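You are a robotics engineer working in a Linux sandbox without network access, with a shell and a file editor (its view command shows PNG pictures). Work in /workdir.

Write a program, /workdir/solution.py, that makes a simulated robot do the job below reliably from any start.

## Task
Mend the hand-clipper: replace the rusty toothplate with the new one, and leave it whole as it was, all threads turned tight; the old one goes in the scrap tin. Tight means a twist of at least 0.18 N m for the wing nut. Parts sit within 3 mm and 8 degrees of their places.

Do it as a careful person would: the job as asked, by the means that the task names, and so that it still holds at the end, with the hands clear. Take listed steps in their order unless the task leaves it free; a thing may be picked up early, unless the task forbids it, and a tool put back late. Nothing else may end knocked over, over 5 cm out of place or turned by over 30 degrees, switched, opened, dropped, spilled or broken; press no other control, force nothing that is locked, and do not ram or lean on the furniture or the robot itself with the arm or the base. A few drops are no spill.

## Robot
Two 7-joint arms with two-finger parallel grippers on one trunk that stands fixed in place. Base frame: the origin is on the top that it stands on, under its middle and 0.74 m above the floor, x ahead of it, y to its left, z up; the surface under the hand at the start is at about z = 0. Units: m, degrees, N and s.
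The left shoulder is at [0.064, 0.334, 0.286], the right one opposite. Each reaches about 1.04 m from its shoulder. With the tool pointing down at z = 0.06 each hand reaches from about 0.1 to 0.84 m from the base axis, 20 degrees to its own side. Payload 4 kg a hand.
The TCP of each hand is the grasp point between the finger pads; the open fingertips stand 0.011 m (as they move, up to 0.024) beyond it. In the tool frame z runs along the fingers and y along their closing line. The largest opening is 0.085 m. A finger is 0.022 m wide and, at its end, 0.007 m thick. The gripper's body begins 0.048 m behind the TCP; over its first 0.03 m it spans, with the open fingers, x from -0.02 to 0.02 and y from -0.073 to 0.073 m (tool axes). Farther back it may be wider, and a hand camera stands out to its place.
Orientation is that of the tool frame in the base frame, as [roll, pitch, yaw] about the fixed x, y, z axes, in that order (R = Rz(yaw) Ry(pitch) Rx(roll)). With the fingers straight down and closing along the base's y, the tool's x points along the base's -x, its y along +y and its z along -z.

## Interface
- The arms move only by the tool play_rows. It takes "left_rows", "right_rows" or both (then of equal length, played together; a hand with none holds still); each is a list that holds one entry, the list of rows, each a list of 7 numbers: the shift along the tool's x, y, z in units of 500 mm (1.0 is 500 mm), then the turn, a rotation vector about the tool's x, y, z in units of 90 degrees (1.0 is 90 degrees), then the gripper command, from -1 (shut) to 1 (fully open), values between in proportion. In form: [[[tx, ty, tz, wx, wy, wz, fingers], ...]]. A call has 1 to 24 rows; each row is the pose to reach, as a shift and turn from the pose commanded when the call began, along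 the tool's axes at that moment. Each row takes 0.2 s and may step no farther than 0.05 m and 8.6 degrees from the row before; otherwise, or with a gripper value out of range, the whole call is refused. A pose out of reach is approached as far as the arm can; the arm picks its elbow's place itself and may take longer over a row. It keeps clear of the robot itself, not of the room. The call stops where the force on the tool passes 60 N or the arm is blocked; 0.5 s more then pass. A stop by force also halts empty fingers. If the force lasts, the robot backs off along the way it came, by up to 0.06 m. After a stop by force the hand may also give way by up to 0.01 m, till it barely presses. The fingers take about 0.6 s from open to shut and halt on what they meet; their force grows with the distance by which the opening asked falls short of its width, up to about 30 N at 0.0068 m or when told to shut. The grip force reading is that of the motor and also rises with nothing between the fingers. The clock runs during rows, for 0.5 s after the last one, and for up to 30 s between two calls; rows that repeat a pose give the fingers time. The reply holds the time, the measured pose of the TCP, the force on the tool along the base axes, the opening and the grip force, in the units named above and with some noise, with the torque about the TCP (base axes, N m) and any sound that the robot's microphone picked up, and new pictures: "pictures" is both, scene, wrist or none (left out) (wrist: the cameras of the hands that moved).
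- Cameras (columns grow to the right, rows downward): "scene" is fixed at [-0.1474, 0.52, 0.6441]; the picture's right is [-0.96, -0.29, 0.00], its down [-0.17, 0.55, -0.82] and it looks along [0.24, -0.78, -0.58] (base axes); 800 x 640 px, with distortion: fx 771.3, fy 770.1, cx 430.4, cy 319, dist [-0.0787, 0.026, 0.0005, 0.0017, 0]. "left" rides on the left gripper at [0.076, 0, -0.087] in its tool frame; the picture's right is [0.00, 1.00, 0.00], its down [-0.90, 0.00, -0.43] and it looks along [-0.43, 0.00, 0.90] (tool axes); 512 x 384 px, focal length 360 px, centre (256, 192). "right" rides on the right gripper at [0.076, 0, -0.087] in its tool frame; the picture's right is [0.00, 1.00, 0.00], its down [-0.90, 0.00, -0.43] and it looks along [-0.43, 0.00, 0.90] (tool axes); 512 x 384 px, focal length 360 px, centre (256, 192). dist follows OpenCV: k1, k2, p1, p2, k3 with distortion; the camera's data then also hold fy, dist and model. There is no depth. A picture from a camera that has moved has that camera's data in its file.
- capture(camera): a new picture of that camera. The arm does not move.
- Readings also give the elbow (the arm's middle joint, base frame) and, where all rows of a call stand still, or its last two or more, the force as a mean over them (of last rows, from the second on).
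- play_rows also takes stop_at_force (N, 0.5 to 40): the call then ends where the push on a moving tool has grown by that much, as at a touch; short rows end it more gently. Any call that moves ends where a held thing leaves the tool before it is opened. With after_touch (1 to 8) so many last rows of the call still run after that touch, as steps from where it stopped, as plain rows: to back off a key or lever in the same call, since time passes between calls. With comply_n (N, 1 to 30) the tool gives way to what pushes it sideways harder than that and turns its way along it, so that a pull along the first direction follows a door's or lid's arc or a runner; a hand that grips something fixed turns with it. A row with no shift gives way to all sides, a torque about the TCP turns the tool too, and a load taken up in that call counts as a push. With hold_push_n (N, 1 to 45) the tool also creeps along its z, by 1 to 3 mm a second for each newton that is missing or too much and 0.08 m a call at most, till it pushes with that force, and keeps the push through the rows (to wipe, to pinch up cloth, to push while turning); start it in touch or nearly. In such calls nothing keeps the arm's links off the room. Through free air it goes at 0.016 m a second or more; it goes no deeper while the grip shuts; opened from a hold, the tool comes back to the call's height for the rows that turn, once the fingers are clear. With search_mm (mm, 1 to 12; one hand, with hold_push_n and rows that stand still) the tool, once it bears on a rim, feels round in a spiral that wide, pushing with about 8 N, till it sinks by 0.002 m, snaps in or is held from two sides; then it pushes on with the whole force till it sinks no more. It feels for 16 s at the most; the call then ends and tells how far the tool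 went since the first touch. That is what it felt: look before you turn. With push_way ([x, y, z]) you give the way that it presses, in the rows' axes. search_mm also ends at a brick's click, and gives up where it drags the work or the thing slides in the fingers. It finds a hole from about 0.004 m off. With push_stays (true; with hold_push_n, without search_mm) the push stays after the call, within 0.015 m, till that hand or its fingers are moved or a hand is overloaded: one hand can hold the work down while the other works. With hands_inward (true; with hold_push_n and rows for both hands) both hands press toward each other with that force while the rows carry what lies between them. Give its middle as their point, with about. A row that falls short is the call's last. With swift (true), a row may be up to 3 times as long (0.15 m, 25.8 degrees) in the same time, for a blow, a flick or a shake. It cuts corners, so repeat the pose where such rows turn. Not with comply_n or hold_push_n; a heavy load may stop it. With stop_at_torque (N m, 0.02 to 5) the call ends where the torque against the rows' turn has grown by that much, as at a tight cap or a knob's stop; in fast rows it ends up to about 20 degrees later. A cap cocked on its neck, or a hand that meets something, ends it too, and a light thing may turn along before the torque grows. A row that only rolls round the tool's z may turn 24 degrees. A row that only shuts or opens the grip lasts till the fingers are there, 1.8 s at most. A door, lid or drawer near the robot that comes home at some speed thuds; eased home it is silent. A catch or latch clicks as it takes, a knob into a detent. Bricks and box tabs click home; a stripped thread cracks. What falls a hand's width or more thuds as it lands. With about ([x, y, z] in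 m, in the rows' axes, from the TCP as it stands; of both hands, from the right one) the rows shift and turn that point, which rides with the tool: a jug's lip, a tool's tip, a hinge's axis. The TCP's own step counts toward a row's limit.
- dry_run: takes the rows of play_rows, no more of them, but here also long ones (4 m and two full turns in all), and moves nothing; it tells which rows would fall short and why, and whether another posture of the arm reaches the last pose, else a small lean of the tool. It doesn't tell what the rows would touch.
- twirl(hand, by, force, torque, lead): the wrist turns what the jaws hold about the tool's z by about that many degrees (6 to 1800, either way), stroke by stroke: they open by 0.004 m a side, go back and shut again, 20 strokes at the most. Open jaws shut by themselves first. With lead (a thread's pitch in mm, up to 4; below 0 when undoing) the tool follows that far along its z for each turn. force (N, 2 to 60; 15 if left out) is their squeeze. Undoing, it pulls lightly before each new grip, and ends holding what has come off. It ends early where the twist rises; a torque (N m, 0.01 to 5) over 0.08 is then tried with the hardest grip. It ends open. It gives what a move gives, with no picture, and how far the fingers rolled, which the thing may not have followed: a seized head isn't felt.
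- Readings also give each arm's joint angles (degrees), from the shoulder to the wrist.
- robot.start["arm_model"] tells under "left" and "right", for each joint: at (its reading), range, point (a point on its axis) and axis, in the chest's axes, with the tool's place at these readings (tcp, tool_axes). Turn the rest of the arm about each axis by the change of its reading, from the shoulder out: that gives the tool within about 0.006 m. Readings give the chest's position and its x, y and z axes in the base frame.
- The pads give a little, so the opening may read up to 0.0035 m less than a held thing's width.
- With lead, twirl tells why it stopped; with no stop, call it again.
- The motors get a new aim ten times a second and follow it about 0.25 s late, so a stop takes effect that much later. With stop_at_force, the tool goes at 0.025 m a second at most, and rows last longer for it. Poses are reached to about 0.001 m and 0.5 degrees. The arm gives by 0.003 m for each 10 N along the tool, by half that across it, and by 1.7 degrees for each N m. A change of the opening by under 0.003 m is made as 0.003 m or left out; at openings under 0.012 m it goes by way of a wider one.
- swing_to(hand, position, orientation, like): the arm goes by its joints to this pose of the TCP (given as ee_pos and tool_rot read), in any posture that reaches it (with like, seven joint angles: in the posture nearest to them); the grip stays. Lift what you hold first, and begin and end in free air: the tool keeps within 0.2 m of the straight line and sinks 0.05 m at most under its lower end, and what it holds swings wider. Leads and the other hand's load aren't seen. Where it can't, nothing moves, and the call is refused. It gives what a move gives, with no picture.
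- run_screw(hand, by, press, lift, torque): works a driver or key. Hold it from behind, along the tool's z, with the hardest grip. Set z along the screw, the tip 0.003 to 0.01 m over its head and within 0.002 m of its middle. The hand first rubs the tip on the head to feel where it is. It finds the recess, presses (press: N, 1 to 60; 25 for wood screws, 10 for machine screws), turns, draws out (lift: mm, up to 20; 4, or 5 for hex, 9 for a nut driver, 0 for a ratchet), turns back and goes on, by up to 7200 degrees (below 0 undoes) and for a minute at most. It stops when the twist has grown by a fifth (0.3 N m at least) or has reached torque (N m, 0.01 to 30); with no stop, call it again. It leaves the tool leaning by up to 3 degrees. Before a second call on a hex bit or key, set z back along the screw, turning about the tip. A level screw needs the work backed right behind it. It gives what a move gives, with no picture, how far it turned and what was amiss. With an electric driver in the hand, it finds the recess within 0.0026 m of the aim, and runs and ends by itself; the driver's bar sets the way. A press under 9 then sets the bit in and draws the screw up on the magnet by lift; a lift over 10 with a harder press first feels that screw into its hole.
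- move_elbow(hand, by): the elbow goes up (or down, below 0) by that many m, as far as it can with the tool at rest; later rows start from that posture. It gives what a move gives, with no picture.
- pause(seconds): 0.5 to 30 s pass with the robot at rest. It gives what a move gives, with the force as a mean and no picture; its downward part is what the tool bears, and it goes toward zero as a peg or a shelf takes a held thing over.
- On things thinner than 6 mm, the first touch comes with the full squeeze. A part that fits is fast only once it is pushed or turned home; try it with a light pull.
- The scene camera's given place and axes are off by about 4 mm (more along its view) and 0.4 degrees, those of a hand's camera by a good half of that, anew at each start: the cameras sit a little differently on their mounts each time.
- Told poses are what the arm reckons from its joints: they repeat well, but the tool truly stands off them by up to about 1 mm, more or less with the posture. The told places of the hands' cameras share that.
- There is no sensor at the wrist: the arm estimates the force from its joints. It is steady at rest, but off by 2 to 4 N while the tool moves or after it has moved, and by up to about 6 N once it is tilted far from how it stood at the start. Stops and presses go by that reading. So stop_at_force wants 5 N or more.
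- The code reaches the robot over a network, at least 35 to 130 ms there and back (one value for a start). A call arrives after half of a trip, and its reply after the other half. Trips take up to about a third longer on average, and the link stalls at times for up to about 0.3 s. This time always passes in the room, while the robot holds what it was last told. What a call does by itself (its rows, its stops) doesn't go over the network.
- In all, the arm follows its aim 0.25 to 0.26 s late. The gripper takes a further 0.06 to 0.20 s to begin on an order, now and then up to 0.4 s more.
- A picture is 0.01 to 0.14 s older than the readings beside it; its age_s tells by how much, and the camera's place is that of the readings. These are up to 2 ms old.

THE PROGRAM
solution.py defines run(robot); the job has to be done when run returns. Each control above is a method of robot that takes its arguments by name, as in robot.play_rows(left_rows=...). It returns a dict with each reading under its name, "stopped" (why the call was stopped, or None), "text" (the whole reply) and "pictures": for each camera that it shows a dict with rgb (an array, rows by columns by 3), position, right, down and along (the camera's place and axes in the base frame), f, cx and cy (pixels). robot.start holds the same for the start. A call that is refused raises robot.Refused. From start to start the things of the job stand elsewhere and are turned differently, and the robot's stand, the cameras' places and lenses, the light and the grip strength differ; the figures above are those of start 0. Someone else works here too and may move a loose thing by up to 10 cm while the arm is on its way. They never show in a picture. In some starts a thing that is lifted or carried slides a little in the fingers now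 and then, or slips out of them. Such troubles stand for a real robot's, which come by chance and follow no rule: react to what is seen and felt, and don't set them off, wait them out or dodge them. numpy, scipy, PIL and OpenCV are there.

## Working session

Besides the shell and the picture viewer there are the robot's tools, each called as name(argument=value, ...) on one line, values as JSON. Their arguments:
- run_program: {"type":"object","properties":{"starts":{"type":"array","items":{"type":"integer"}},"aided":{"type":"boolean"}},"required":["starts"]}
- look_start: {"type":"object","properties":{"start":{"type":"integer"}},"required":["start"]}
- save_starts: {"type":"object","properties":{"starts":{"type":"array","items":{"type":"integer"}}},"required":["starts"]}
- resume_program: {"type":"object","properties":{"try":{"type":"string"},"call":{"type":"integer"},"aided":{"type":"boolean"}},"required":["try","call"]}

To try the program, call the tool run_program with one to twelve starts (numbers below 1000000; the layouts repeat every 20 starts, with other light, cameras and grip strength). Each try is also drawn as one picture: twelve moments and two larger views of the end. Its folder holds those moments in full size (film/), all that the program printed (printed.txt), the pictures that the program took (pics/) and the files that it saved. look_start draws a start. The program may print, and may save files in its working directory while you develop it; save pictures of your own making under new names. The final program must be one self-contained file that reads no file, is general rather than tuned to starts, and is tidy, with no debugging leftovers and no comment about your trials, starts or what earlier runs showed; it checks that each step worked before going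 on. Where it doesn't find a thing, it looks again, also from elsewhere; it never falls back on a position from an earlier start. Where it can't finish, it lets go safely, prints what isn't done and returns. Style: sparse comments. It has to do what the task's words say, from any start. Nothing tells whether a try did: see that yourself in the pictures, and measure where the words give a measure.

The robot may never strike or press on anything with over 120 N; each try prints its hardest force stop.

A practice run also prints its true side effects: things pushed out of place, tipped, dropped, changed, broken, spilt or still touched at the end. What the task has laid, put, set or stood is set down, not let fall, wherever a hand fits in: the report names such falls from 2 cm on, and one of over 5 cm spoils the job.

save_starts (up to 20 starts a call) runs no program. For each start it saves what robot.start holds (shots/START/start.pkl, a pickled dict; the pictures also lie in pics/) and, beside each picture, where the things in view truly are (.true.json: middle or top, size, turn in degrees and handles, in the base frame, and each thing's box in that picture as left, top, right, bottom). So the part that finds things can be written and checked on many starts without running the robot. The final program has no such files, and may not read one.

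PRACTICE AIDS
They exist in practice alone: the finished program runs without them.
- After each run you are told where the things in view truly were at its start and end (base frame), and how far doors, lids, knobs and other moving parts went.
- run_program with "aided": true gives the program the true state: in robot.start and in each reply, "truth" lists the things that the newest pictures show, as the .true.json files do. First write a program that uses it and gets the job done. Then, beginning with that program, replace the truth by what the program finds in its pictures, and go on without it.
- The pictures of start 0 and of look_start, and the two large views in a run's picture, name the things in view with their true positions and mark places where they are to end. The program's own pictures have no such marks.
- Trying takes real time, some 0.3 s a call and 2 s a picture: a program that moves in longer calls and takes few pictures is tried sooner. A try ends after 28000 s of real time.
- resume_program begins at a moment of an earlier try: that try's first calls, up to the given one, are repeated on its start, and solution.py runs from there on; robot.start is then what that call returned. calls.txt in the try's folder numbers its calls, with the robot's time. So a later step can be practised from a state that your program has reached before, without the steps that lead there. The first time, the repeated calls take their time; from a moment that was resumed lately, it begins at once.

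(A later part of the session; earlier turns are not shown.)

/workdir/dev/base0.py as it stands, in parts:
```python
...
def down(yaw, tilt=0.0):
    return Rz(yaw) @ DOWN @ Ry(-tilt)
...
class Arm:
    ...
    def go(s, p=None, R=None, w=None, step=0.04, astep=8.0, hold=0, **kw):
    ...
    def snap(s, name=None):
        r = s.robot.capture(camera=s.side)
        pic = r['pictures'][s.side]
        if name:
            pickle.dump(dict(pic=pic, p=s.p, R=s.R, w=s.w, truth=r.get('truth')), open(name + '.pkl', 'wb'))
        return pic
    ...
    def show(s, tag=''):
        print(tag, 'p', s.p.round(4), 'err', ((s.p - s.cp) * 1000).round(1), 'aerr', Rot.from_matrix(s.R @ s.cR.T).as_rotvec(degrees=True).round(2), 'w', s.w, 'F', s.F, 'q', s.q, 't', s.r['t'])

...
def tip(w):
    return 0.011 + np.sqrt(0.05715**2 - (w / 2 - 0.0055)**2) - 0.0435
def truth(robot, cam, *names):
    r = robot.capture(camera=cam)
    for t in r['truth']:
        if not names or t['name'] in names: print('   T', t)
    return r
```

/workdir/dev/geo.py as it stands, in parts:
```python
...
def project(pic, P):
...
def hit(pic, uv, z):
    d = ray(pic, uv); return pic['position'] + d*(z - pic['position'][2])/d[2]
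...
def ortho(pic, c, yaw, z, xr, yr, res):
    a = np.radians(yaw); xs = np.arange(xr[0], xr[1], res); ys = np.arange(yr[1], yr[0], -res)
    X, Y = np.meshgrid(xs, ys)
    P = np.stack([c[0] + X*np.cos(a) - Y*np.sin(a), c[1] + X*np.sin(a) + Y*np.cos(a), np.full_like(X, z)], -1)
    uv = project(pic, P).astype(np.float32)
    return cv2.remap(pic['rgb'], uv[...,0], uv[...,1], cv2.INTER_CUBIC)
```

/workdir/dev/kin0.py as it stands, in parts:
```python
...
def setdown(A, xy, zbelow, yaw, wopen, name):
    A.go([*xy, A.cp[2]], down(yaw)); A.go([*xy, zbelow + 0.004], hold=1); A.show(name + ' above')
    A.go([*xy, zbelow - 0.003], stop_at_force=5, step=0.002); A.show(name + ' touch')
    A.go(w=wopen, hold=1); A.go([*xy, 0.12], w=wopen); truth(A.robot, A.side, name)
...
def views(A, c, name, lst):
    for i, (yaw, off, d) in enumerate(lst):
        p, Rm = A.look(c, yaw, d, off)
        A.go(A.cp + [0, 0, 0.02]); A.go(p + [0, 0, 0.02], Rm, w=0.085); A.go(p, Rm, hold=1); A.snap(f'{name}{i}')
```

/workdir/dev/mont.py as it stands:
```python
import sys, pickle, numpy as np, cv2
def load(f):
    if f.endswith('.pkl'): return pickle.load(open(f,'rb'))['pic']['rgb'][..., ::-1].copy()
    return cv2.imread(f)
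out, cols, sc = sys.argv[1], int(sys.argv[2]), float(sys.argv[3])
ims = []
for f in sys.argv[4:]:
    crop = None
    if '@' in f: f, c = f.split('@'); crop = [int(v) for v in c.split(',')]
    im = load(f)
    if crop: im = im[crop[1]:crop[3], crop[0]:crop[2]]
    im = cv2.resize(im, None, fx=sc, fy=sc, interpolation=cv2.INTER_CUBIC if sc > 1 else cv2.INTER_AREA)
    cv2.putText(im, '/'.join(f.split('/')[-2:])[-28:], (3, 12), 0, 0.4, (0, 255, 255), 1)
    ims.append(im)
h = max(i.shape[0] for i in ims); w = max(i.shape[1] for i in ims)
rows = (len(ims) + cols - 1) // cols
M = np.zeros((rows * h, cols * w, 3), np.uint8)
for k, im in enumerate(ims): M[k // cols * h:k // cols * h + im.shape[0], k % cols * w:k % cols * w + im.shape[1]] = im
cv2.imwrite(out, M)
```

```bash
cd /workdir; head -28 runs/005_start16/printed.txt | cut -c1-200;  python3 dev/mont.py /tmp/b.png 3 1.2 runs/005_start16/{brass_washer_shut,washer_up,head_cover_pre,head_cover_shut,cover_up,cover_down}.pkl;  python3 dev/mont.py /tmp/a.png 3 1.2 runs/005_start16/open{0,1,2,3,4,6}.pkl
```

```text
dict_keys(['stopped', 'text', 't', 'left_ee_pos', 'left_tool_rot', 'left_contact_force', 'left_ft_torque', 'left_gripper_width', 'left_gripper_force', 'left_joint angles', 'left_elbow', 'right_ee_pos'
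wing nut above p [ 0.3993 -0.0287  0.0322] err [-0.7  1.3  0.6] aerr [ 0.1 -0.2  0.3] w 0.0131 F [-0.8  1.   0. ] q [ 66.4  47.7  32.1  97.3 -33.6  44.8 -18.7] t 174.9
STOP stopped in row 4 (left hand): the force on the tool changed by as much as was asked; the commanded pose now lies on the row's line, as far along as the tool got ["left joints allow a turn about t
wing nut touch p [ 0.3995 -0.0295  0.0295] err [0. 0. 0.] aerr [0. 0. 0.] w 0.0131 F [-0.4  1.5  1.1] q [ 66.3  48.   31.9  97.2 -33.7  44.6 -18.7] t 176.3
   T {'name': 'wing nut', 'centre': [0.399, -0.029, 0.01], 'size': [0.034, 0.014, 0.019], 'yaw': 160.0, 'tilt': 0, 'foot_top_z': [0.0, 0.019]}
brass washer at p [ 0.2399 -0.1641  0.0888] err [-0.1  0.9  0.8] aerr [-0.   0.1  0.1] w 0.0352 F [0.3 0.3 1. ] q [ 76.9  42.4  11.9  87.4 -10.4  51.3  28.3] t 183.6
brass washer shut p [ 0.24   -0.1642  0.0888] err [0.  0.8 0.8] aerr [-0.   0.1  0.1] w 0.02 F [0.  0.3 1. ] q [ 76.9  42.4  11.9  87.4 -10.4  51.3  28.3] t 184.8
   T {'name': 'brass washer', 'centre': [0.24, -0.165, 0.066], 'size': [0.02, 0.02, 0.008], 'yaw': 0.0, 'tilt': 0, 'foot_top_z': [0.062, 0.07]}
 p [ 0.2405 -0.1649  0.1187] err [0.5 0.1 0.7] aerr [-0.   0.1  0.1] w 0.02 F [-0.1  0.7 -0.1] q [77.  40.  12.1 85.6 -9.5 55.4 27.6] t 186.7
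   T {'name': 'brass washer', 'centre': [0.24, -0.166, 0.095], 'size': [0.02, 0.02, 0.008], 'yaw': 0.0, 'tilt': 0, 'foot_top_z': [0.091, 0.1]}
brass washer above p [0.3998 0.0403 0.0298] err [-0.2  0.3 -0.2] aerr [-0.   0.1  0.2] w 0.02 F [-1.   0.9  0.1] q [ 46.8  41.1   9.8 106.4 -11.8  33.5  60.3] t 190.1
STOP stopped in row 4 (left hand): the force on the tool changed by as much as was asked; the commanded pose now lies on the row's line, as far along as the tool got ["left joints allow a turn about t
brass washer touch p [0.4002 0.0401 0.0272] err [0. 0. 0.] aerr [0. 0. 0.] w 0.02 F [-1.6  1.1  1.1] q [ 46.7  41.5   9.6 106.4 -11.8  33.2  60.2] t 191.6
   T {'name': 'brass washer', 'centre': [0.4, 0.039, 0.004], 'size': [0.02, 0.02, 0.008], 'yaw': 0.0, 'tilt': 0, 'foot_top_z': [0.0, 0.008]}
head cover at p [ 0.2384 -0.1641  0.0721] err [-1.6  0.9 -0.3] aerr [-0.  -0.  -0.1] w 0.0579 F [-0.1  0.1  0.9] q [76.2 43.7 10.5 88.4 -9.7 48.8 27.9] t 198.4
head cover shut p [ 0.2392 -0.1642  0.0722] err [-0.8  0.8 -0.2] aerr [-0.  -0.2 -0.5] w 0.0429 F [1.4 1.6 0.9] q [76.3 43.7 10.5 88.3 -9.4 48.7 28. ] t 200.1
   T {'name': 'head cover', 'centre': [0.239, -0.166, 0.051], 'size': [0.043, 0.057, 0.022], 'yaw': -1.0, 'tilt': 0, 'foot_top_z': [0.04, 0.062]}
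 p [ 0.2386 -0.164   0.1171] err [-1.4  1.  -0.3] aerr [-0.  -0.1 -0.5] w 0.0429 F [-0.3  0.9  0.7] q [76.4 39.8 10.7 86.1 -8.2 54.8 27.1] t 202.6
   T {'name': 'head cover', 'centre': [0.238, -0.166, 0.096], 'size': [0.043, 0.057, 0.022], 'yaw': -1.0, 'tilt': 1, 'foot_top_z': [0.085, 0.107]}
STOP stopped in row 9 (left hand): the held thing left the tool; the commanded pose is now the measured one ["left joints allow a turn about the tool's z of: [180.0, -300.0]", 'heard: thud', 'stopped 
STOP stopped in row 1 (left hand): the held thing left the tool; the commanded pose is now the measured one ["left joints allow a turn about the tool's z of: [180.0, -300.0]", 'stopped in row 1 (left 
head cover above p [0.4002 0.1204 0.1108] err [0. 0. 0.] aerr [0. 0. 0.] w 0.0 F [ 0.5 -0.2  0.4] q [ 39.9  27.7  11.6 111.9  -8.2  41.2  66.8] t 205.9
STOP stopped in row 12 (left hand): the force on the tool changed by as much as was asked; the commanded pose now lies on the row's line, as far along as the tool got ["left joints allow a turn about 
head cover touch p [0.4006 0.1205 0.0458] err [0. 0. 0.] aerr [0. 0. 0.] w 0.0 F [-0.2 -1.2  1.3] q [ 37.5  35.6   8.6 114.9 -10.   30.4  68.3] t 214.1
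   T {'name': 'head cover', 'centre': [0.41, 0.123, 0.011], 'size': [0.043, 0.057, 0.022], 'yaw': 1.0, 'tilt': 0, 'foot_top_z': [0.0, 0.022]}
STOP None ['left hand out of reach, approached as far as the arm can: row 5 (row 5: the arm would meet the other arm; short by 0.001 m and 4.0 degrees)', "left joints allow a turn about the tool's z o
STOP None ['left hand out of reach, approached as far as the arm can: row 1 (row 1: the arm would meet the other arm; short by 0.003 m and 7.0 degrees)', "left joints allow a turn about the tool's z o
   T {'name': 'new toothplate', 'centre': [0.301, -0.064, 0.007], 'size': [0.042, 0.024, 0.015], 'yaw': -4.0, 'tilt': 0, 'foot_top_z': [0.0, 0.015]}
```

View /tmp/b.png

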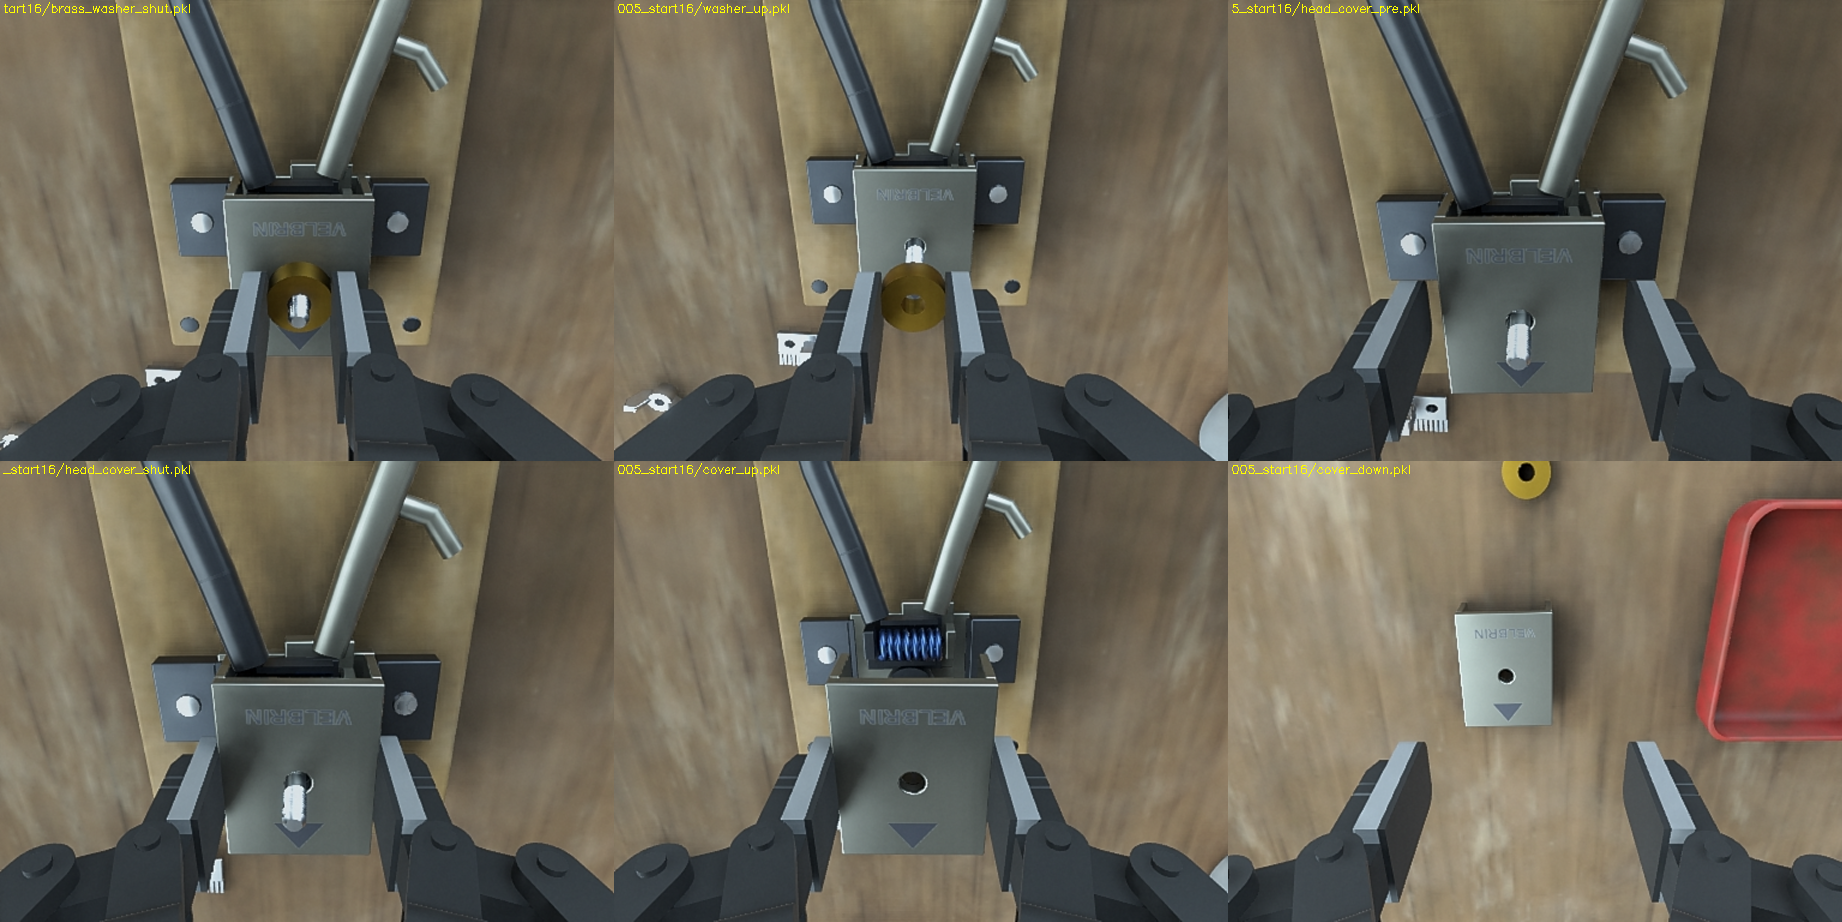

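View /tmp/a.png

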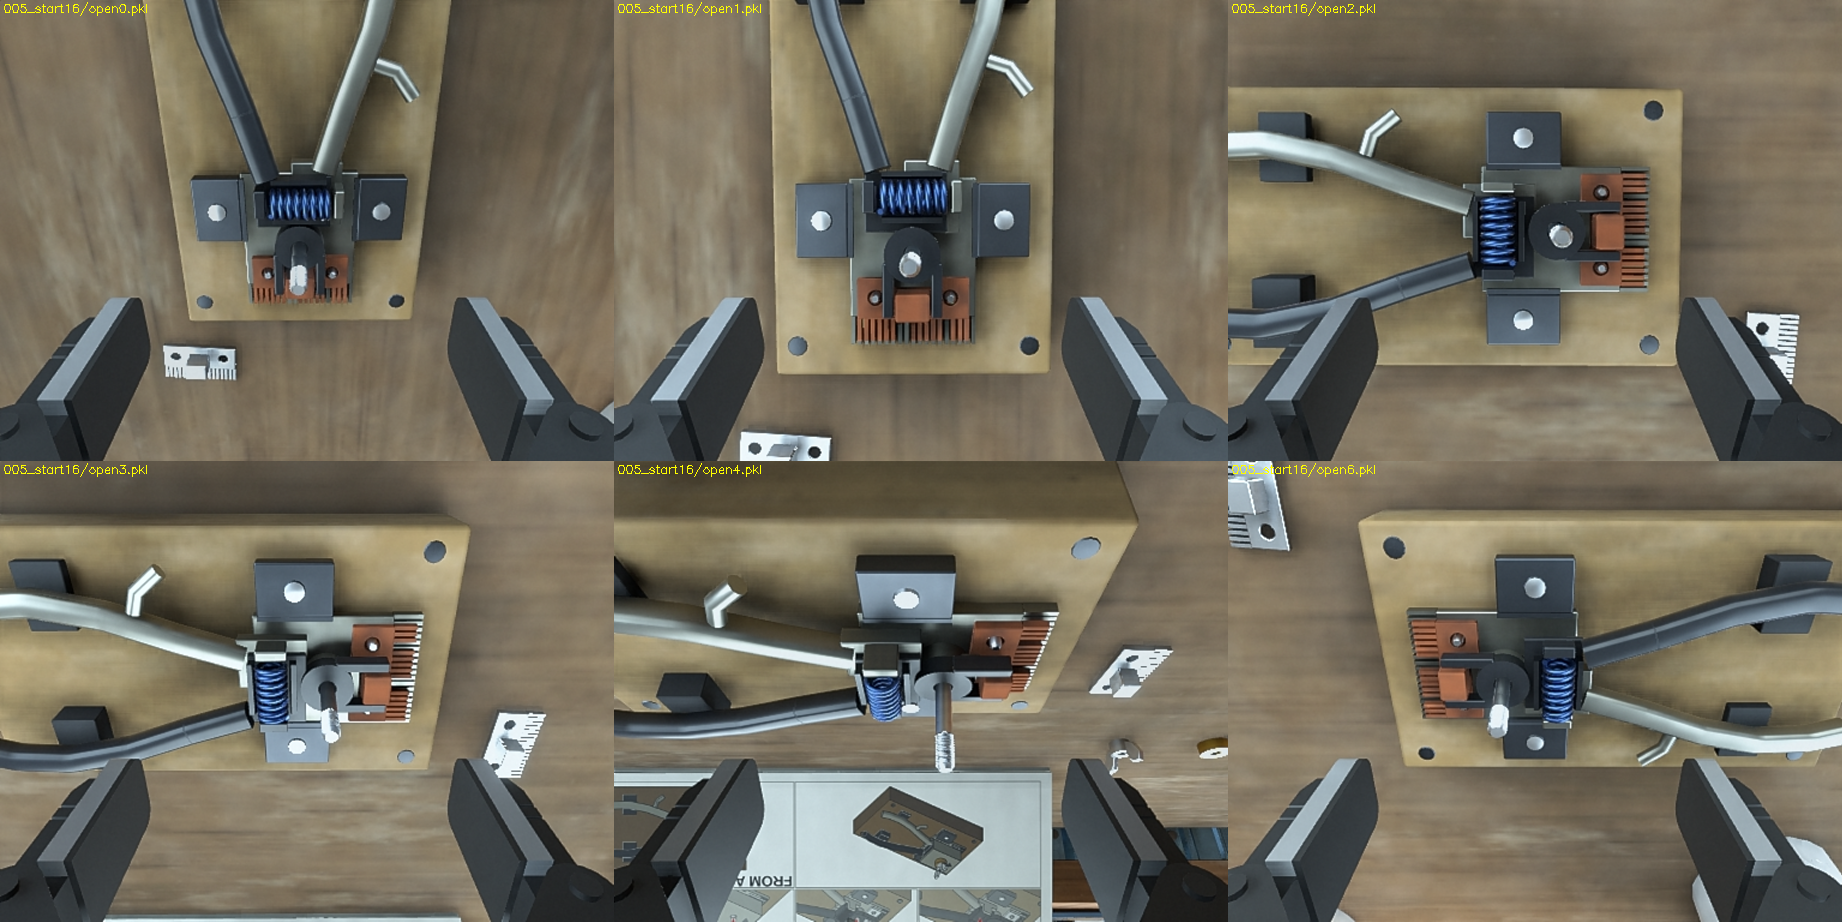

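```bash
cd /workdir/dev && cat > cal.py <<'EOF'
from geo import *
from scipy.spatial.transform import Rotation as Rot
from scipy.optimize import least_squares
import glob
def load(f): return pickle.load(open(f,'rb'))
def corrected(pic, x):
    A = np.stack([pic['right'], pic['down'], pic['along']], 1)
    A = Rot.from_matrix(A).as_matrix()
    q = dict(pic); q['position'] = pic['position'] + A @ x[:3]
    B = A @ Rot.from_rotvec(x[3:6]).as_matrix()
    q['right'], q['down'], q['along'] = B.T
    if len(x) > 6: q['f'] = pic['f'] * (1 + x[6]); q['cx'] = pic['cx'] + x[7]; q['cy'] = pic['cy'] + x[8]
    return q
def screw(pic, P, r=0.009, res=0.0002):
    uv = project(pic, P)
    if not (8 < uv[0] < 504 and 8 < uv[1] < 376): return None
    o = ortho(pic, P, 0, P[2], (-r, r + res / 2), (-r - res / 2, r), res).astype(np.float32)
    yl = (o[..., 0] + o[..., 1]) / 2 - o[..., 2]
    n = o.shape[0] // 2
    Y, X = np.mgrid[-n:n + 1, -n:n + 1] * res
    rr = np.hypot(X, Y)
    k = np.where(rr < 0.0032, -1.0 / (rr < 0.0032).sum(), np.where((rr > 0.004) & (rr < 0.006), 1.0 / ((rr > 0.004) & (rr < 0.006)).sum(), 0)).astype(np.float32)
    s = cv2.filter2D(yl, -1, k, borderType=cv2.BORDER_REPLICATE); s[rr > 0.005] = 0
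    i, j = np.unravel_index(s.argmax(), s.shape)
    d = np.hypot(X - X[i, j], Y - Y[i, j])
    ring = (d > 0.0045) & (d < 0.006)
    hi, lo = np.median(yl[ring]), np.median(yl[d < 0.002])
    if hi - lo < 25 or np.percentile(yl[ring], 5) < lo + 0.6 * (hi - lo): return None
    w = np.clip((hi - yl) / (hi - lo) * 2 - 0.5, 0, 1) * (d < 0.005)
    c = np.array([(w * X).sum(), -(w * Y).sum()]) / w.sum()
    return project(pic, P + [c[0], c[1], 0]), np.sqrt(w.sum() / np.pi) * res
if __name__ == '__main__':
    fs = sorted(glob.glob('../runs/004_start16/*.pkl') + glob.glob('../runs/005_start16/*.pkl')+ glob.glob('../runs/003_start16/clip*.pkl'))
    S = np.array([[-.043, .041, .03], [.043, .041, .03], [-.043, -.129, .03], [.043, -.129, .03]]) + [0.24, -0.165, 0]
    p = load('../runs/004_start16/cal1.pkl')['pic']
    S = np.array([hit(p, uv, 0.03) for uv in [(352, 68), (338, 191), (101, 68)]]); S = np.vstack([S, S[1] + S[2] - S[0]]); print(S - [0.24, -0.165, 0])
    obs = []
    for f in fs:
        pic = load(f)['pic']
        for k in range(4):
            o = screw(pic, S[k])
            if o is not None: obs.append((pic, k, o[0], f, o[1]))
    print(len(obs), np.median([o[4] for o in obs]))
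    for ni in (6, 9):
        def res(x):
            P = x[ni:].reshape(4, 3)
            return np.concatenate([project(corrected(pic, x[:ni]), P[k]) - uv for pic, k, uv, f, r in obs])
        r = least_squares(res, np.r_[np.zeros(ni), S.ravel()], loss='soft_l1', f_scale=0.5, x_scale='jac')
        print(r.x[:ni].round(5)); print(((r.x[ni:].reshape(4, 3) - [0.24, -0.165, 0]) * 1000).round(2)); print('rms', np.sqrt(np.mean(r.fun ** 2)))
        if ni == 6: np.save('cal16.npy', r.x[:6])
    for o, e in zip(obs, r.fun.reshape(-1, 2)): print(o[3][-22:], o[1], e.round(1), end=' | ')
EOF
python3 cal.py
```

```text
[[-0.04591652  0.03452635  0.03      ]
 [ 0.04640673  0.0344416   0.03      ]
 [-0.04547076 -0.13537292  0.03      ]
 [ 0.04685249 -0.13545768  0.03      ]]
64 0.0037173391
[ 0.00152  0.00014  0.0008  -0.00133  0.00647 -0.00679]
[[ -45.68   36.98   29.4 ]
 [  46.21   37.96   29.63]
 [ -44.14 -132.64   29.71]
 [  47.45 -131.69   31.2 ]]
rms 0.4876074415302472
[ 1.5500e-03  2.6000e-04  1.6000e-03 -3.4300e-03  4.3800e-03 -6.1900e-03
 -4.8400e-03 -7.6060e-01  8.9543e-01]
[[ -45.6    36.97   29.58]
 [  46.21   37.93   29.78]
 [ -44.27 -132.65   29.97]
 [  47.41 -131.89   31.21]]
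rms 0.4655192335373467
/003_start16/clip0.pkl 0 [-0.2  0. ] | /003_start16/clip0.pkl 1 [-0.3 -0.1] | /003_start16/clip0.pkl 2 [-0.1 -0.8] | /003_start16/clip0.pkl 3 [-0.5  0. ] | /003_start16/clip1.pkl 0 [0.1 0.4] | /003_start16/clip1.pkl 1 [-0.2  0.3] | /003_start16/clip2.pkl 0 [-0.3  0. ] | /003_start16/clip2.pkl 1 [-0.6 -0.1] | /003_start16/clip2.pkl 2 [-0.5 -0.2] | /003_start16/clip3.pkl 0 [0.5 1.1] | /003_start16/clip3.pkl 1 [0.6 0.9] | /003_start16/clip3.pkl 2 [0.2 0.5] | /003_start16/clip4.pkl 0 [0.4 0.4] | /003_start16/clip4.pkl 1 [0.3 0.1] | /003_start16/clip4.pkl 2 [ 0.1 -0. ] | /003_start16/clip5.pkl 0 [-0.   1.1] | /003_start16/clip5.pkl 1 [0.1 0.9] | /003_start16/clip5.pkl 2 [-0.   0.3] | /003_start16/clip6.pkl 0 [0.  1.2] | /003_start16/clip6.pkl 1 [-0.2  2.2] | /003_start16/clip7.pkl 1 [-0.6 -0.4] | /003_start16/clip8.pkl 0 [0.1 0.5] | /003_start16/clip8.pkl 1 [0.1 0.6] | s/004_start16/cal0.pkl 0 [0.1 0.2] | s/004_start16/cal0.pkl 1 [0.5 0.2] | s/004_start16/cal1.pkl 0 [ 0.3 -0.1] | s/004_start16/cal1.pkl 1 [ 0.2 -0.2] | s/004_start16/cal1.pkl 2 [ 0.7 -0.2] | s/004_start16/cal2.pkl 0 [-0.1 -0.6] | s/004_start16/cal2.pkl 1 [-0.6 -0.8] | s/004_start16/cal2.pkl 3 [ 0.2 -0.2] | s/004_start16/cal3.pkl 0 [-0.2 -0.7] | s/004_start16/cal3.pkl 3 [-0.   0.2] | s/004_start16/cal4.pkl 0 [-0.3 -0.3] | s/004_start16/cal4.pkl 1 [-0.3 -0.1] | s/004_start16/cal4.pkl 2 [-0.4 -0.2] | s/004_start16/cal5.pkl 0 [-0. -0.] | s/004_start16/cal5.pkl 1 [ 0.1 -0.3] | s/004_start16/cal6.pkl 0 [-0.5  0.4] | s/004_start16/cal6.pkl 1 [-0.2  0.3] | s/004_start16/held.pkl 0 [ 0.2 -0.2] | ns/004_start16/off.pkl 0 [-0.4 -0.2] | ns/004_start16/off.pkl 1 [-1.  -0.2] | ns/004_start16/pre.pkl 0 [-0.  -0.4] | /brass_washer_shut.pkl 0 [-0.3  0.7] | /brass_washer_shut.pkl 1 [-0.1  0.4] | /005_start16/open0.pkl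 0 [0.2 0.2] | /005_start16/open0.pkl 1 [0.5 0.1] | /005_start16/open1.pkl 0 [0.1 0.2] | /005_start16/open1.pkl 1 [0.4 0.2] | /005_start16/open2.pkl 0 [ 0.6 -0.3] | /005_start16/open2.pkl 1 [ 0.4 -0.3] | /005_start16/open3.pkl 0 [ 0.9 -0.3] | /005_start16/open3.pkl 1 [ 0.5 -0.6] | /005_start16/open4.pkl 0 [-0.2 -0.8] | /005_start16/open4.pkl 1 [-0.2 -0.7] | /005_start16/open4.pkl 3 [ 0.3 -0. ] | /005_start16/open5.pkl 0 [-0.5 -0.4] | /005_start16/open6.pkl 0 [ 0.2 -0.1] | /005_start16/open6.pkl 1 [-0.3 -0.5] | /005_start16/open7.pkl 0 [-0.1 -0.3] | /005_start16/open7.pkl 1 [ 0.2 -1. ] | _start16/washer_up.pkl 0 [-0.1  0.7] | _start16/washer_up.pkl 1 [0.2 0.6] | 
```

```bash
cd /workdir/dev && cat > og.py <<'EOF'
from cal import *
X16 = np.load('/workdir/dev/cal16.npy')
def grid(pic, c, yaw, z, xr, yr, res, step=0.005):
    im = ortho(pic, c, yaw, z, xr, yr, res)[..., ::-1].copy()
    im = (255 * (im / 255.) ** 0.7).astype(np.uint8)
    ov = im.copy()
    for x in np.arange(np.ceil(xr[0] / step), xr[1] / step):
        u = int(round((x * step - xr[0]) / res)); cv2.line(ov, (u, 0), (u, 5000), (0, 255, 255) if x % 2 == 0 else (0, 200, 0), 1)
        if x % 2 == 0: cv2.putText(im, f'{x*step*1000:.0f}', (u + 2, 12), 0, 0.45, (0, 0, 255), 1); cv2.putText(ov, f'{x*step*1000:.0f}', (u + 2, 12), 0, 0.45, (0, 0, 255), 1)
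    for y in np.arange(np.ceil(yr[0] / step), yr[1] / step):
        v = int(round((yr[1] - y * step) / res)); cv2.line(ov, (0, v), (5000, v), (0, 255, 255) if y % 2 == 0 else (0, 200, 0), 1)
        if y % 2 == 0: cv2.putText(im, f'{y*step*1000:.0f}', (2, v - 2), 0, 0.45, (0, 0, 255), 1); cv2.putText(ov, f'{y*step*1000:.0f}', (2, v - 2), 0, 0.45, (0, 0, 255), 1)
    return cv2.addWeighted(im, 0.75, ov, 0.25, 0)
def P(f): return corrected(load('/workdir/runs/' + f + '.pkl')['pic'], X16)
def side(pic, c, yaw, axis, at, ur, zr, res, step=0.005):
    a = np.radians(yaw); ex = np.array([np.cos(a), np.sin(a), 0]); ey = np.array([-np.sin(a), np.cos(a), 0]); ez = np.array([0, 0, 1.])
    u, n = (ey, ex) if axis == 'x' else (ex, ey)
    B = np.stack([u, ez, n]); o = np.array([c[0], c[1], 0]) + n * at
    q = dict(pic); q['position'] = B @ (pic['position'] - o)
    for k in ('right', 'down', 'along'): q[k] = B @ pic[k]
    return grid(q, (0, 0), 0, 0, ur, zr, res, step)
C16 = (0.2405, -0.1648)
EOF
python3 - <<'EOF'
from og import *
a=grid(P('005_start16/open1'),C16,0.55,0.05,(-0.04,0.04),(-0.05,0.04),0.0001)
b=grid(P('005_start16/open2'),C16,0.55,0.05,(-0.04,0.04),(-0.05,0.04),0.0001)
c=side(P('005_start16/open4'),C16,0.55,'x',0,(-0.045,0.035),(0.03,0.085),0.0001)
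d=side(P('005_start16/open4'),C16,0.55,'x',-0.017,(-0.045,0.035),(0.03,0.085),0.0001)
cv2.imwrite('/tmp/a.png',np.vstack([np.hstack([a,b]),np.hstack([c,d])]))
EOF
```

```text
(no output)
```

View /tmp/a.png

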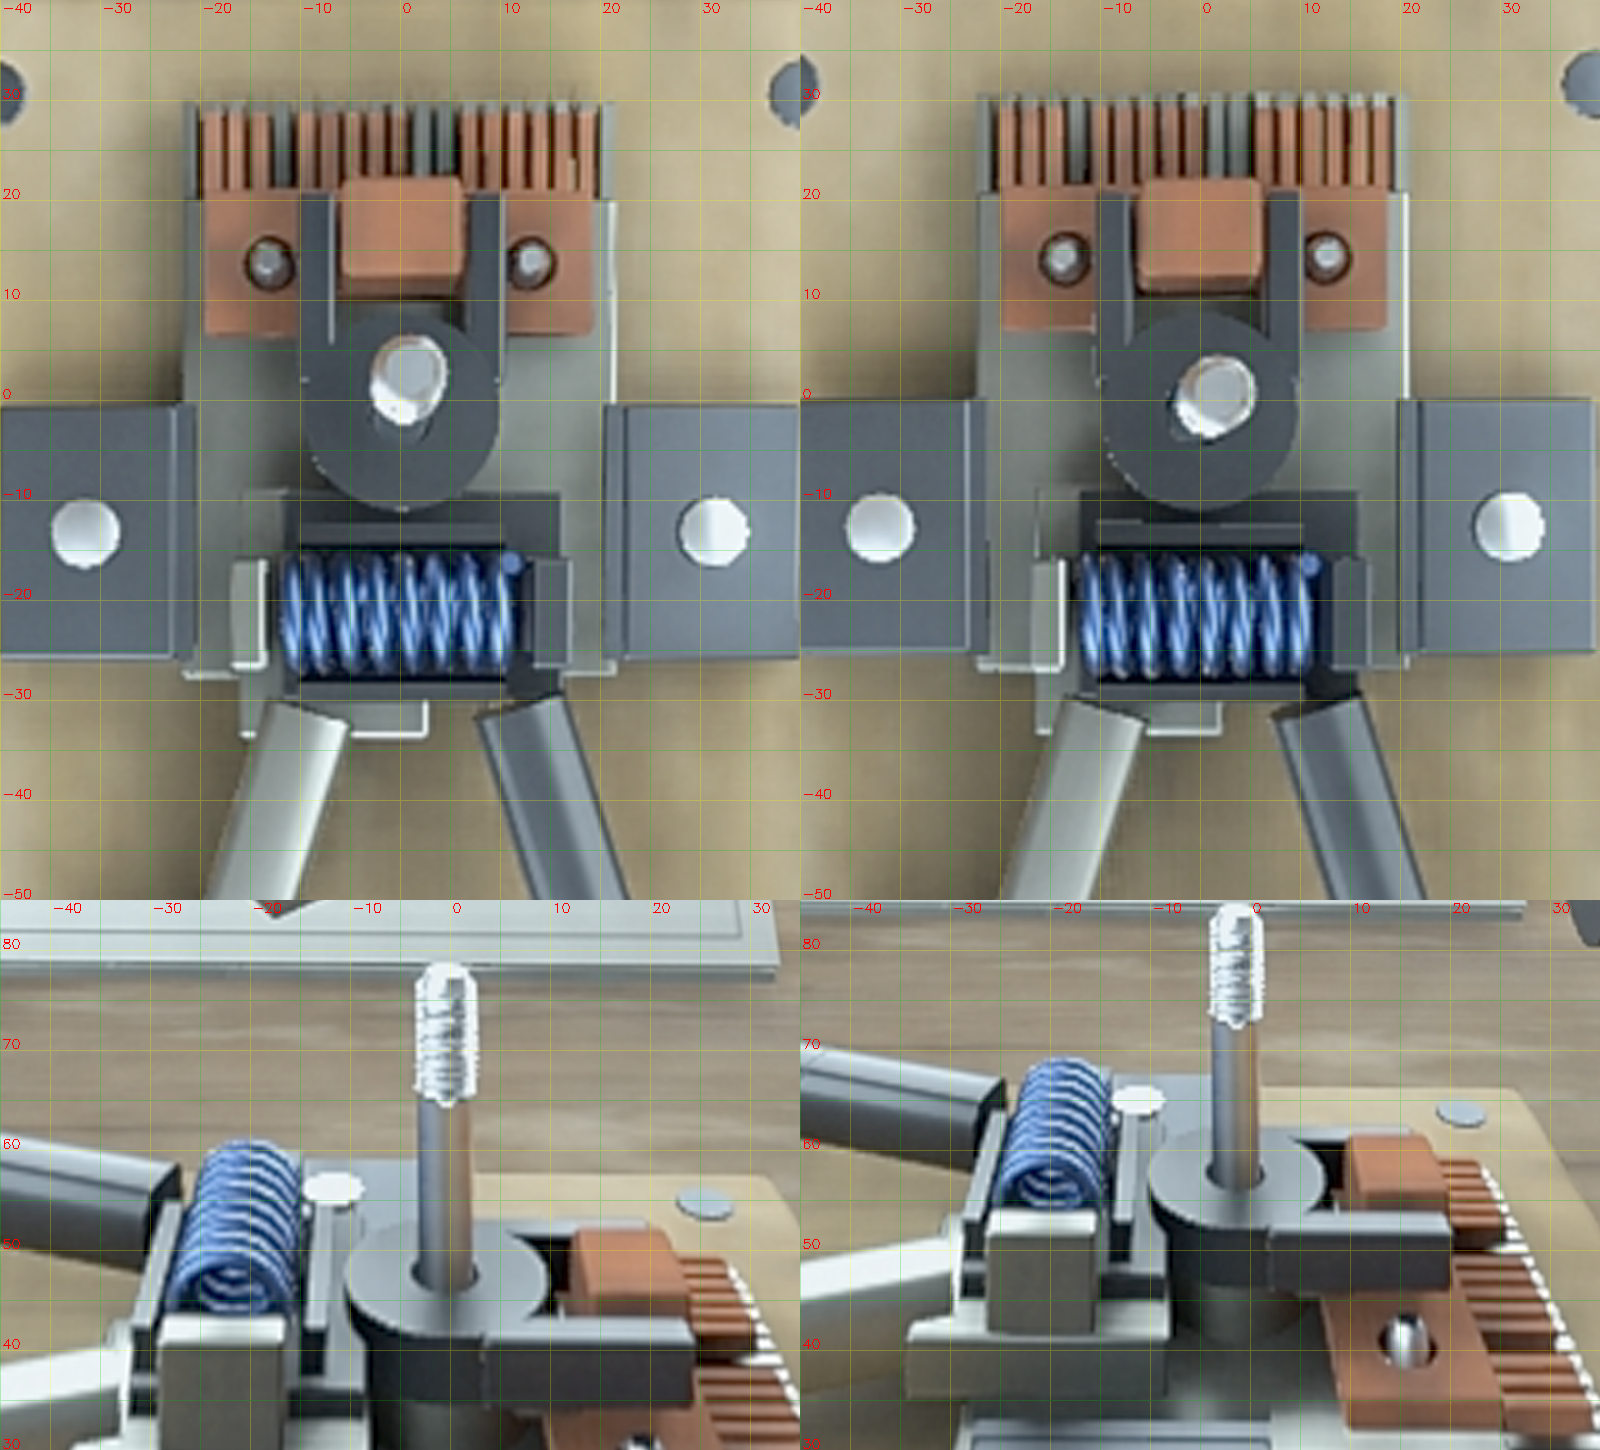

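```bash
cd /workdir/dev && python3 - <<'EOF'
from og import *
a=grid(P('005_start16/open1'),(0.2403,-0.1658),0.55,0.047,(-0.06,0.06),(-0.1,0.04),0.00015)
b=grid(P('004_start16/cal1'),(0.2403,-0.1658),0.55,0.046,(-0.06,0.06),(-0.15,-0.01),0.00015)
cv2.imwrite('/tmp/a.png',np.hstack([a,b]))
EOF
cat >> kin0.py <<'EOF'
def settle(A, p, R=None, tol=0.0003, n=4, say=False):
    p = np.array(p, float); R = A.cR if R is None else R
    for k in range(n):
        e = p - A.p; a = Rot.from_matrix(R @ A.R.T).magnitude()
        if say: print('    settle', k, (e * 1000).round(1), round(np.degrees(a), 2))
        if np.abs(e).max() <= tol and a < 0.006: break
        A.cp, A.cR = A.p.copy(), A.R.copy()
        A.go(p, R)
    A.cp, A.cR = p.copy(), R.copy()
def grab(A, p, yaw, w, wopen, name):
    t = np.array([p[0], p[1], p[2] + tip(w)])
    A.go([p[0], p[1], max(A.cp[2], 0.125)], down(yaw), w=wopen); A.go(t + [0, 0, 0.012]); settle(A, t + [0, 0, 0.012], say=True); A.go(t, step=0.006); settle(A, t, say=True); A.show(name + ' at'); A.snap(name.replace(' ', '_') + '_pre')
    A.go(w=0); A.show(name + ' shut'); A.snap(name.replace(' ', '_') + '_shut'); truth(A.robot, A.side, name)
EOF
cat > e5.py <<'EOF'
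def run(robot):
    L = Arm(robot, 'left')
    n = np.array([0.2403, -0.1658, 0])
    L.go(n + [0, 0, 0.14], down(135)); L.go(n + [0, 0, 0.14], down(45))
    grab(L, n + [-0.004, -0.0205, 0.0492], 0, 0.012, 0.018, 'coil spring')
    L.go(L.cp + [0, 0, 0.04], step=0.01); L.show(); L.snap('spring_up'); truth(robot, 'left', 'coil spring')
    setdown(L, [0.40, -0.09], 0.0047 + tip(0.012), 0, 0.022, 'coil spring')
    L.snap('spring_down')
    grab(L, n + [0.020, -0.052, 0.040], 108, 0.009, 0.02, 'finger lever')
    L.go(L.cp + [0, 0, 0.045], step=0.005); L.show(); L.snap('lever_up'); truth(robot, 'left', 'finger lever')
    L.go([0.47, 0.05, L.cp[2]])
    setdown(L, [0.49, 0.05], 0.001 + tip(0.009), 108, 0.022, 'finger lever')
    L.snap('lever_down')
    views(L, n + [0, -0.01, 0.04], 'half', [(90, 3, 0.15), (0, 3, 0.15), (0, 60, 0.15), (180, 45, 0.16)])
    L.go(L.cp + [0, 0, 0.03])
    grab(L, n + [-0.018, -0.052, 0.036], 72, 0.009, 0.02, 'thumb handle')
    L.go(L.cp + [0, 0, 0.05], step=0.005); L.show(); L.snap('handle_up'); truth(robot, 'left', 'thumb handle')
    setdown(L, [0.48, 0.22], 0.002 + tip(0.009), 72, 0.022, 'thumb handle')
    L.snap('handle_down')
    views(L, n + [0, -0.0, 0.04], 'plate', [(90, 3, 0.15), (0, 3, 0.15), (0, 60, 0.15)])
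    truth(robot, 'left')
EOF
cat base0.py kin0.py e5.py > ../solution.py; tail -1 ../runs/005_start16/calls.txt
```

```text
187 252.2 s capture
```

View /tmp/a.png

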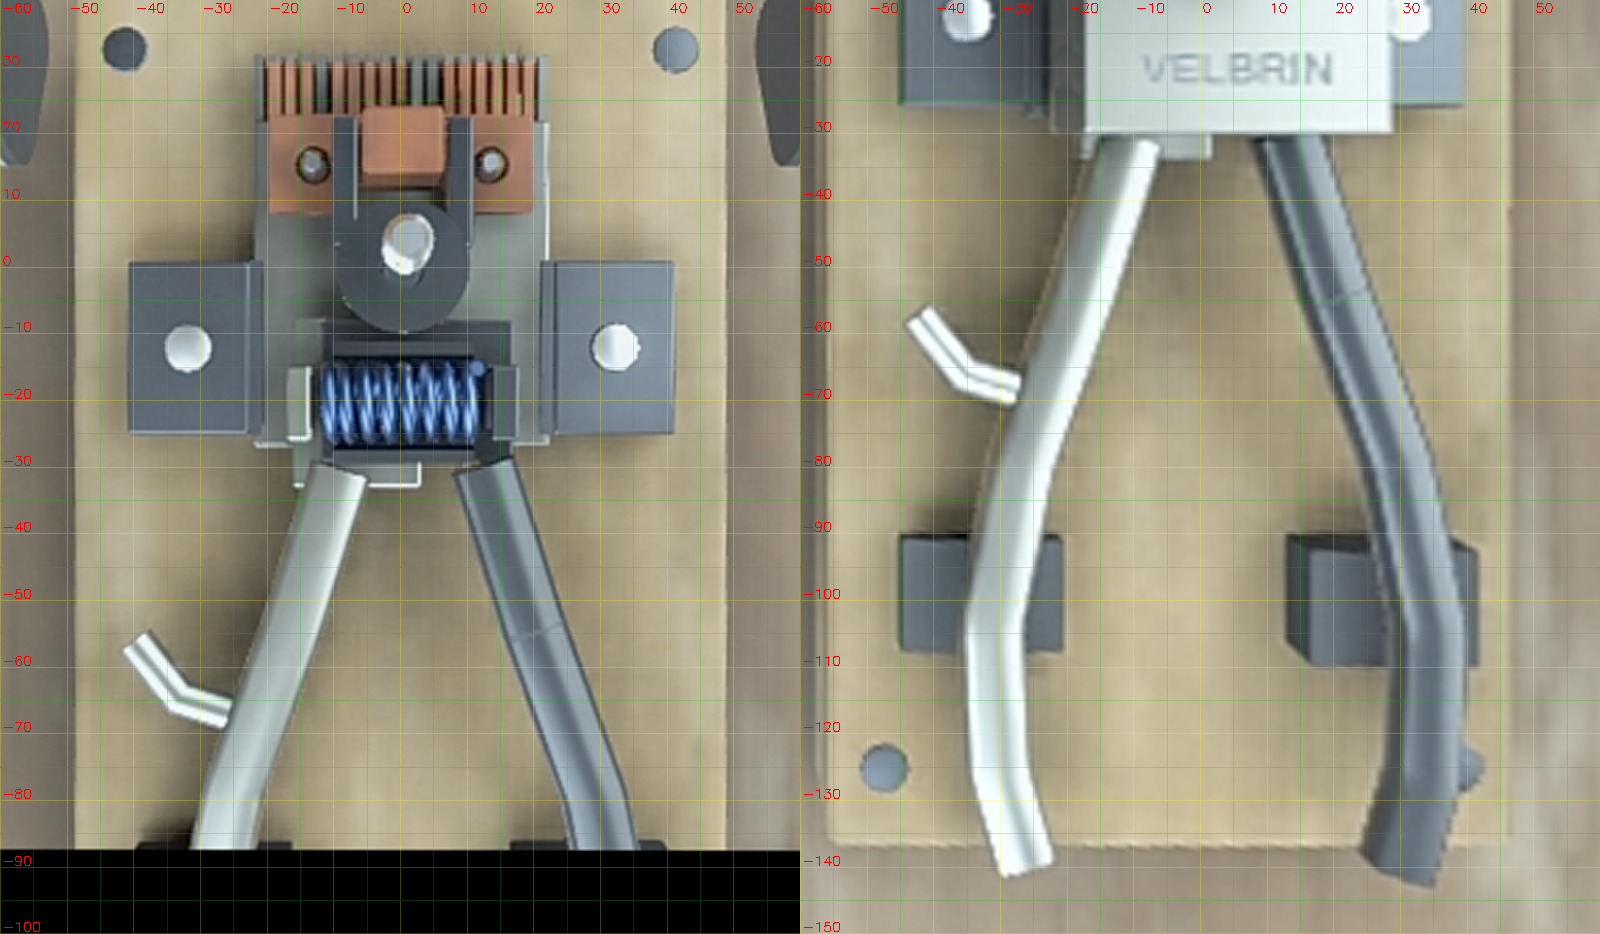

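```bash
cd /workdir/dev && sed -i 's/\[-0.018, -0.052, 0.036\], 72, 0.009, 0.02/[-0.0178, -0.047, 0.036], 71.2, 0.009, 0.018/; s/\[0.020, -0.052, 0.040\], 108/[0.0195, -0.052, 0.040], 108.8/' e5.py && cat base0.py kin0.py e5.py > ../solution.py
```

```text
(no output)
```

resume_program(try="005_start16", call=187, aided=true)

```text
start 16: the program ran to its end; ended at 345 s after 101 calls; force stops 0; side effects: none; picture: runs/006_start16/film.png
truly, at the start (base frame, m): new toothplate middle [0.301, -0.064, 0.007], turned -4.0 degrees; thumb handle middle [0.222, -0.229, 0.044], turned 0.0 degrees; finger lever middle [0.253, -0.224, 0.047], turned 0.0 degrees; head cover middle [0.24, -0.166, 0.051], turned 0.0 degrees; brass washer middle [0.24, -0.165, 0.066], turned 0.0 degrees; wing nut middle [0.24, -0.165, 0.079], turned 0.0 degrees; rusty toothplate middle [0.24, -0.143, 0.042], turned 0.0 degrees; scrap tin top [0.27, 0.105, 0.004], turned -90.0 degrees; clipper leaflet middle [0.546, -0.275, 0.133], turned -90.0 degrees; scrap tin middle [0.27, 0.105, 0.012], turned -90.0 degrees
truly, at the end (base frame, m): new toothplate middle [0.301, -0.064, 0.007], turned -4.0 degrees; thumb handle middle [0.477, 0.204, 0.019], turned 2.0 degrees; finger lever middle [0.484, 0.044, 0.005], turned -1.0 degrees; coil spring middle [0.472, 0.083, 0.009], turned -1.0 degrees; head cover middle [0.472, 0.101, 0.011], turned -1.0 degrees; brass washer middle [0.4, 0.04, 0.004], turned -22.0 degrees; wing nut middle [0.399, -0.029, 0.01], turned 160.0 degrees; rusty toothplate middle [0.241, -0.143, 0.042], turned 0.0 degrees; scrap tin top [0.27, 0.105, 0.004], turned -90.0 degrees; scrap tin middle [0.27, 0.105, 0.012], turned -90.0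 degrees; clipper leaflet middle [0.546, -0.275, 0.133], turned -90.0 degrees; brass thumb nut middle [0.06, -0.465, 0.007], turned -89.0 degrees
andle above p [0.482  0.2187 0.0344] err [ 2.  -1.3  3.8] aerr [ 0.22  0.03 -0.1 ] w 0.0096 F [-2.2  1.2  8.2] q [-13.5  49.5 -44.5 106.7  49.   45.3  50. ] t 326.8
STOP stopped in row 3 (left hand): the force on the tool changed by as much as was asked; the commanded pose now lies on the row's line, as far along as the tool got ["left joints allow a turn about the tool's z of: [140.0, -330.0]", 'stops so far: 2', "stopped in row 3 (left hand): the force on the tool changed by as much as was asked; the commanded pose now lies on the row's line, as far along as the tool got"]
thumb handle touch p [0.482  0.2188 0.0345] err [0. 0. 0.] aerr [0. 0. 0.] w 0.0096 F [-0.5  1.1  1.6] q [-13.5  49.6 -44.6 106.6  48.9  45.5  50.2] t 327.9
   T {'name': 'thumb handle', 'centre': [0.477, 0.204, 0.019], 'size': [0.054, 0.154, 0.017], 'yaw': 2.0, 'tilt': 19, 'foot_top_z': [-0.011, 0.049]}
   T {'name': 'new toothplate', 'centre': [0.301, -0.064, 0.007], 'size': [0.042, 0.024, 0.015], 'yaw': -4.0, 'tilt': 0, 'foot_top_z': [0.0, 0.015]}
   T {'name': 'thumb handle', 'centre': [0.477, 0.204, 0.019], 'size': [0.054, 0.154, 0.017], 'yaw': 2.0, 'tilt': 19, 'foot_top_z': [-0.011, 0.049]}
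   T {'name': 'finger lever', 'centre': [0.484, 0.044, 0.005], 'size': [0.051, 0.162, 0.01], 'yaw': -1.0, 'tilt': 0, 'foot_top_z': [0.0, 0.01]}
   T {'name': 'coil spring', 'centre': [0.472, 0.083, 0.009], 'size': [0.024, 0.012, 0.012], 'yaw': -1.0, 'tilt': 22, 'foot_top_z': [0.002, 0.017]}
   T {'name': 'head cover', 'centre': [0.472, 0.101, 0.011], 'size': [0.043, 0.057, 0.022], 'yaw': -1.0, 'tilt': 0, 'foot_top_z': [0.0, 0.022]}
   T {'name': 'brass washer', 'centre': [0.4, 0.04, 0.004], 'size': [0.02, 0.02, 0.008], 'yaw': -22.0, 'tilt': 0, 'foot_top_z': [0.0, 0.008]}
   T {'name': 'wing nut', 'centre': [0.399, -0.029, 0.01], 'size': [0.034, 0.014, 0.019], 'yaw': 160.0, 'tilt': 0, 'foot_top_z': [0.0, 0.019]}
   T {'name': 'rusty toothplate', 'centre': [0.241, -0.143, 0.042], 'size': [0.042, 0.024, 0.015], 'yaw': 0.0, 'tilt': 0, 'foot_top_z': [0.035, 0.05]}
   T {'name': 'scrap tin', 'centre': [0.27, 0.105, 0.012], 'size': [0.11, 0.085, 0.024], 'yaw': -90.0, 'tilt': 0, 'foot_top_z': [0.0, 0.024]}
   T {'name': 'clipper leaflet', 'centre': [0.546, -0.275, 0.133], 'size': [0.42, 0.193, 0.265], 'yaw': -90.0, 'tilt': 0, 'foot_top_z': [0.0, 0.265]}
   T {'name': 'brass thumb nut', 'centre': [0.06, -0.465, 0.007], 'size': [0.028, 0.028, 0.014], 'yaw': -89.0, 'tilt': 0, 'foot_top_z': [0.0, 0.014]}
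```

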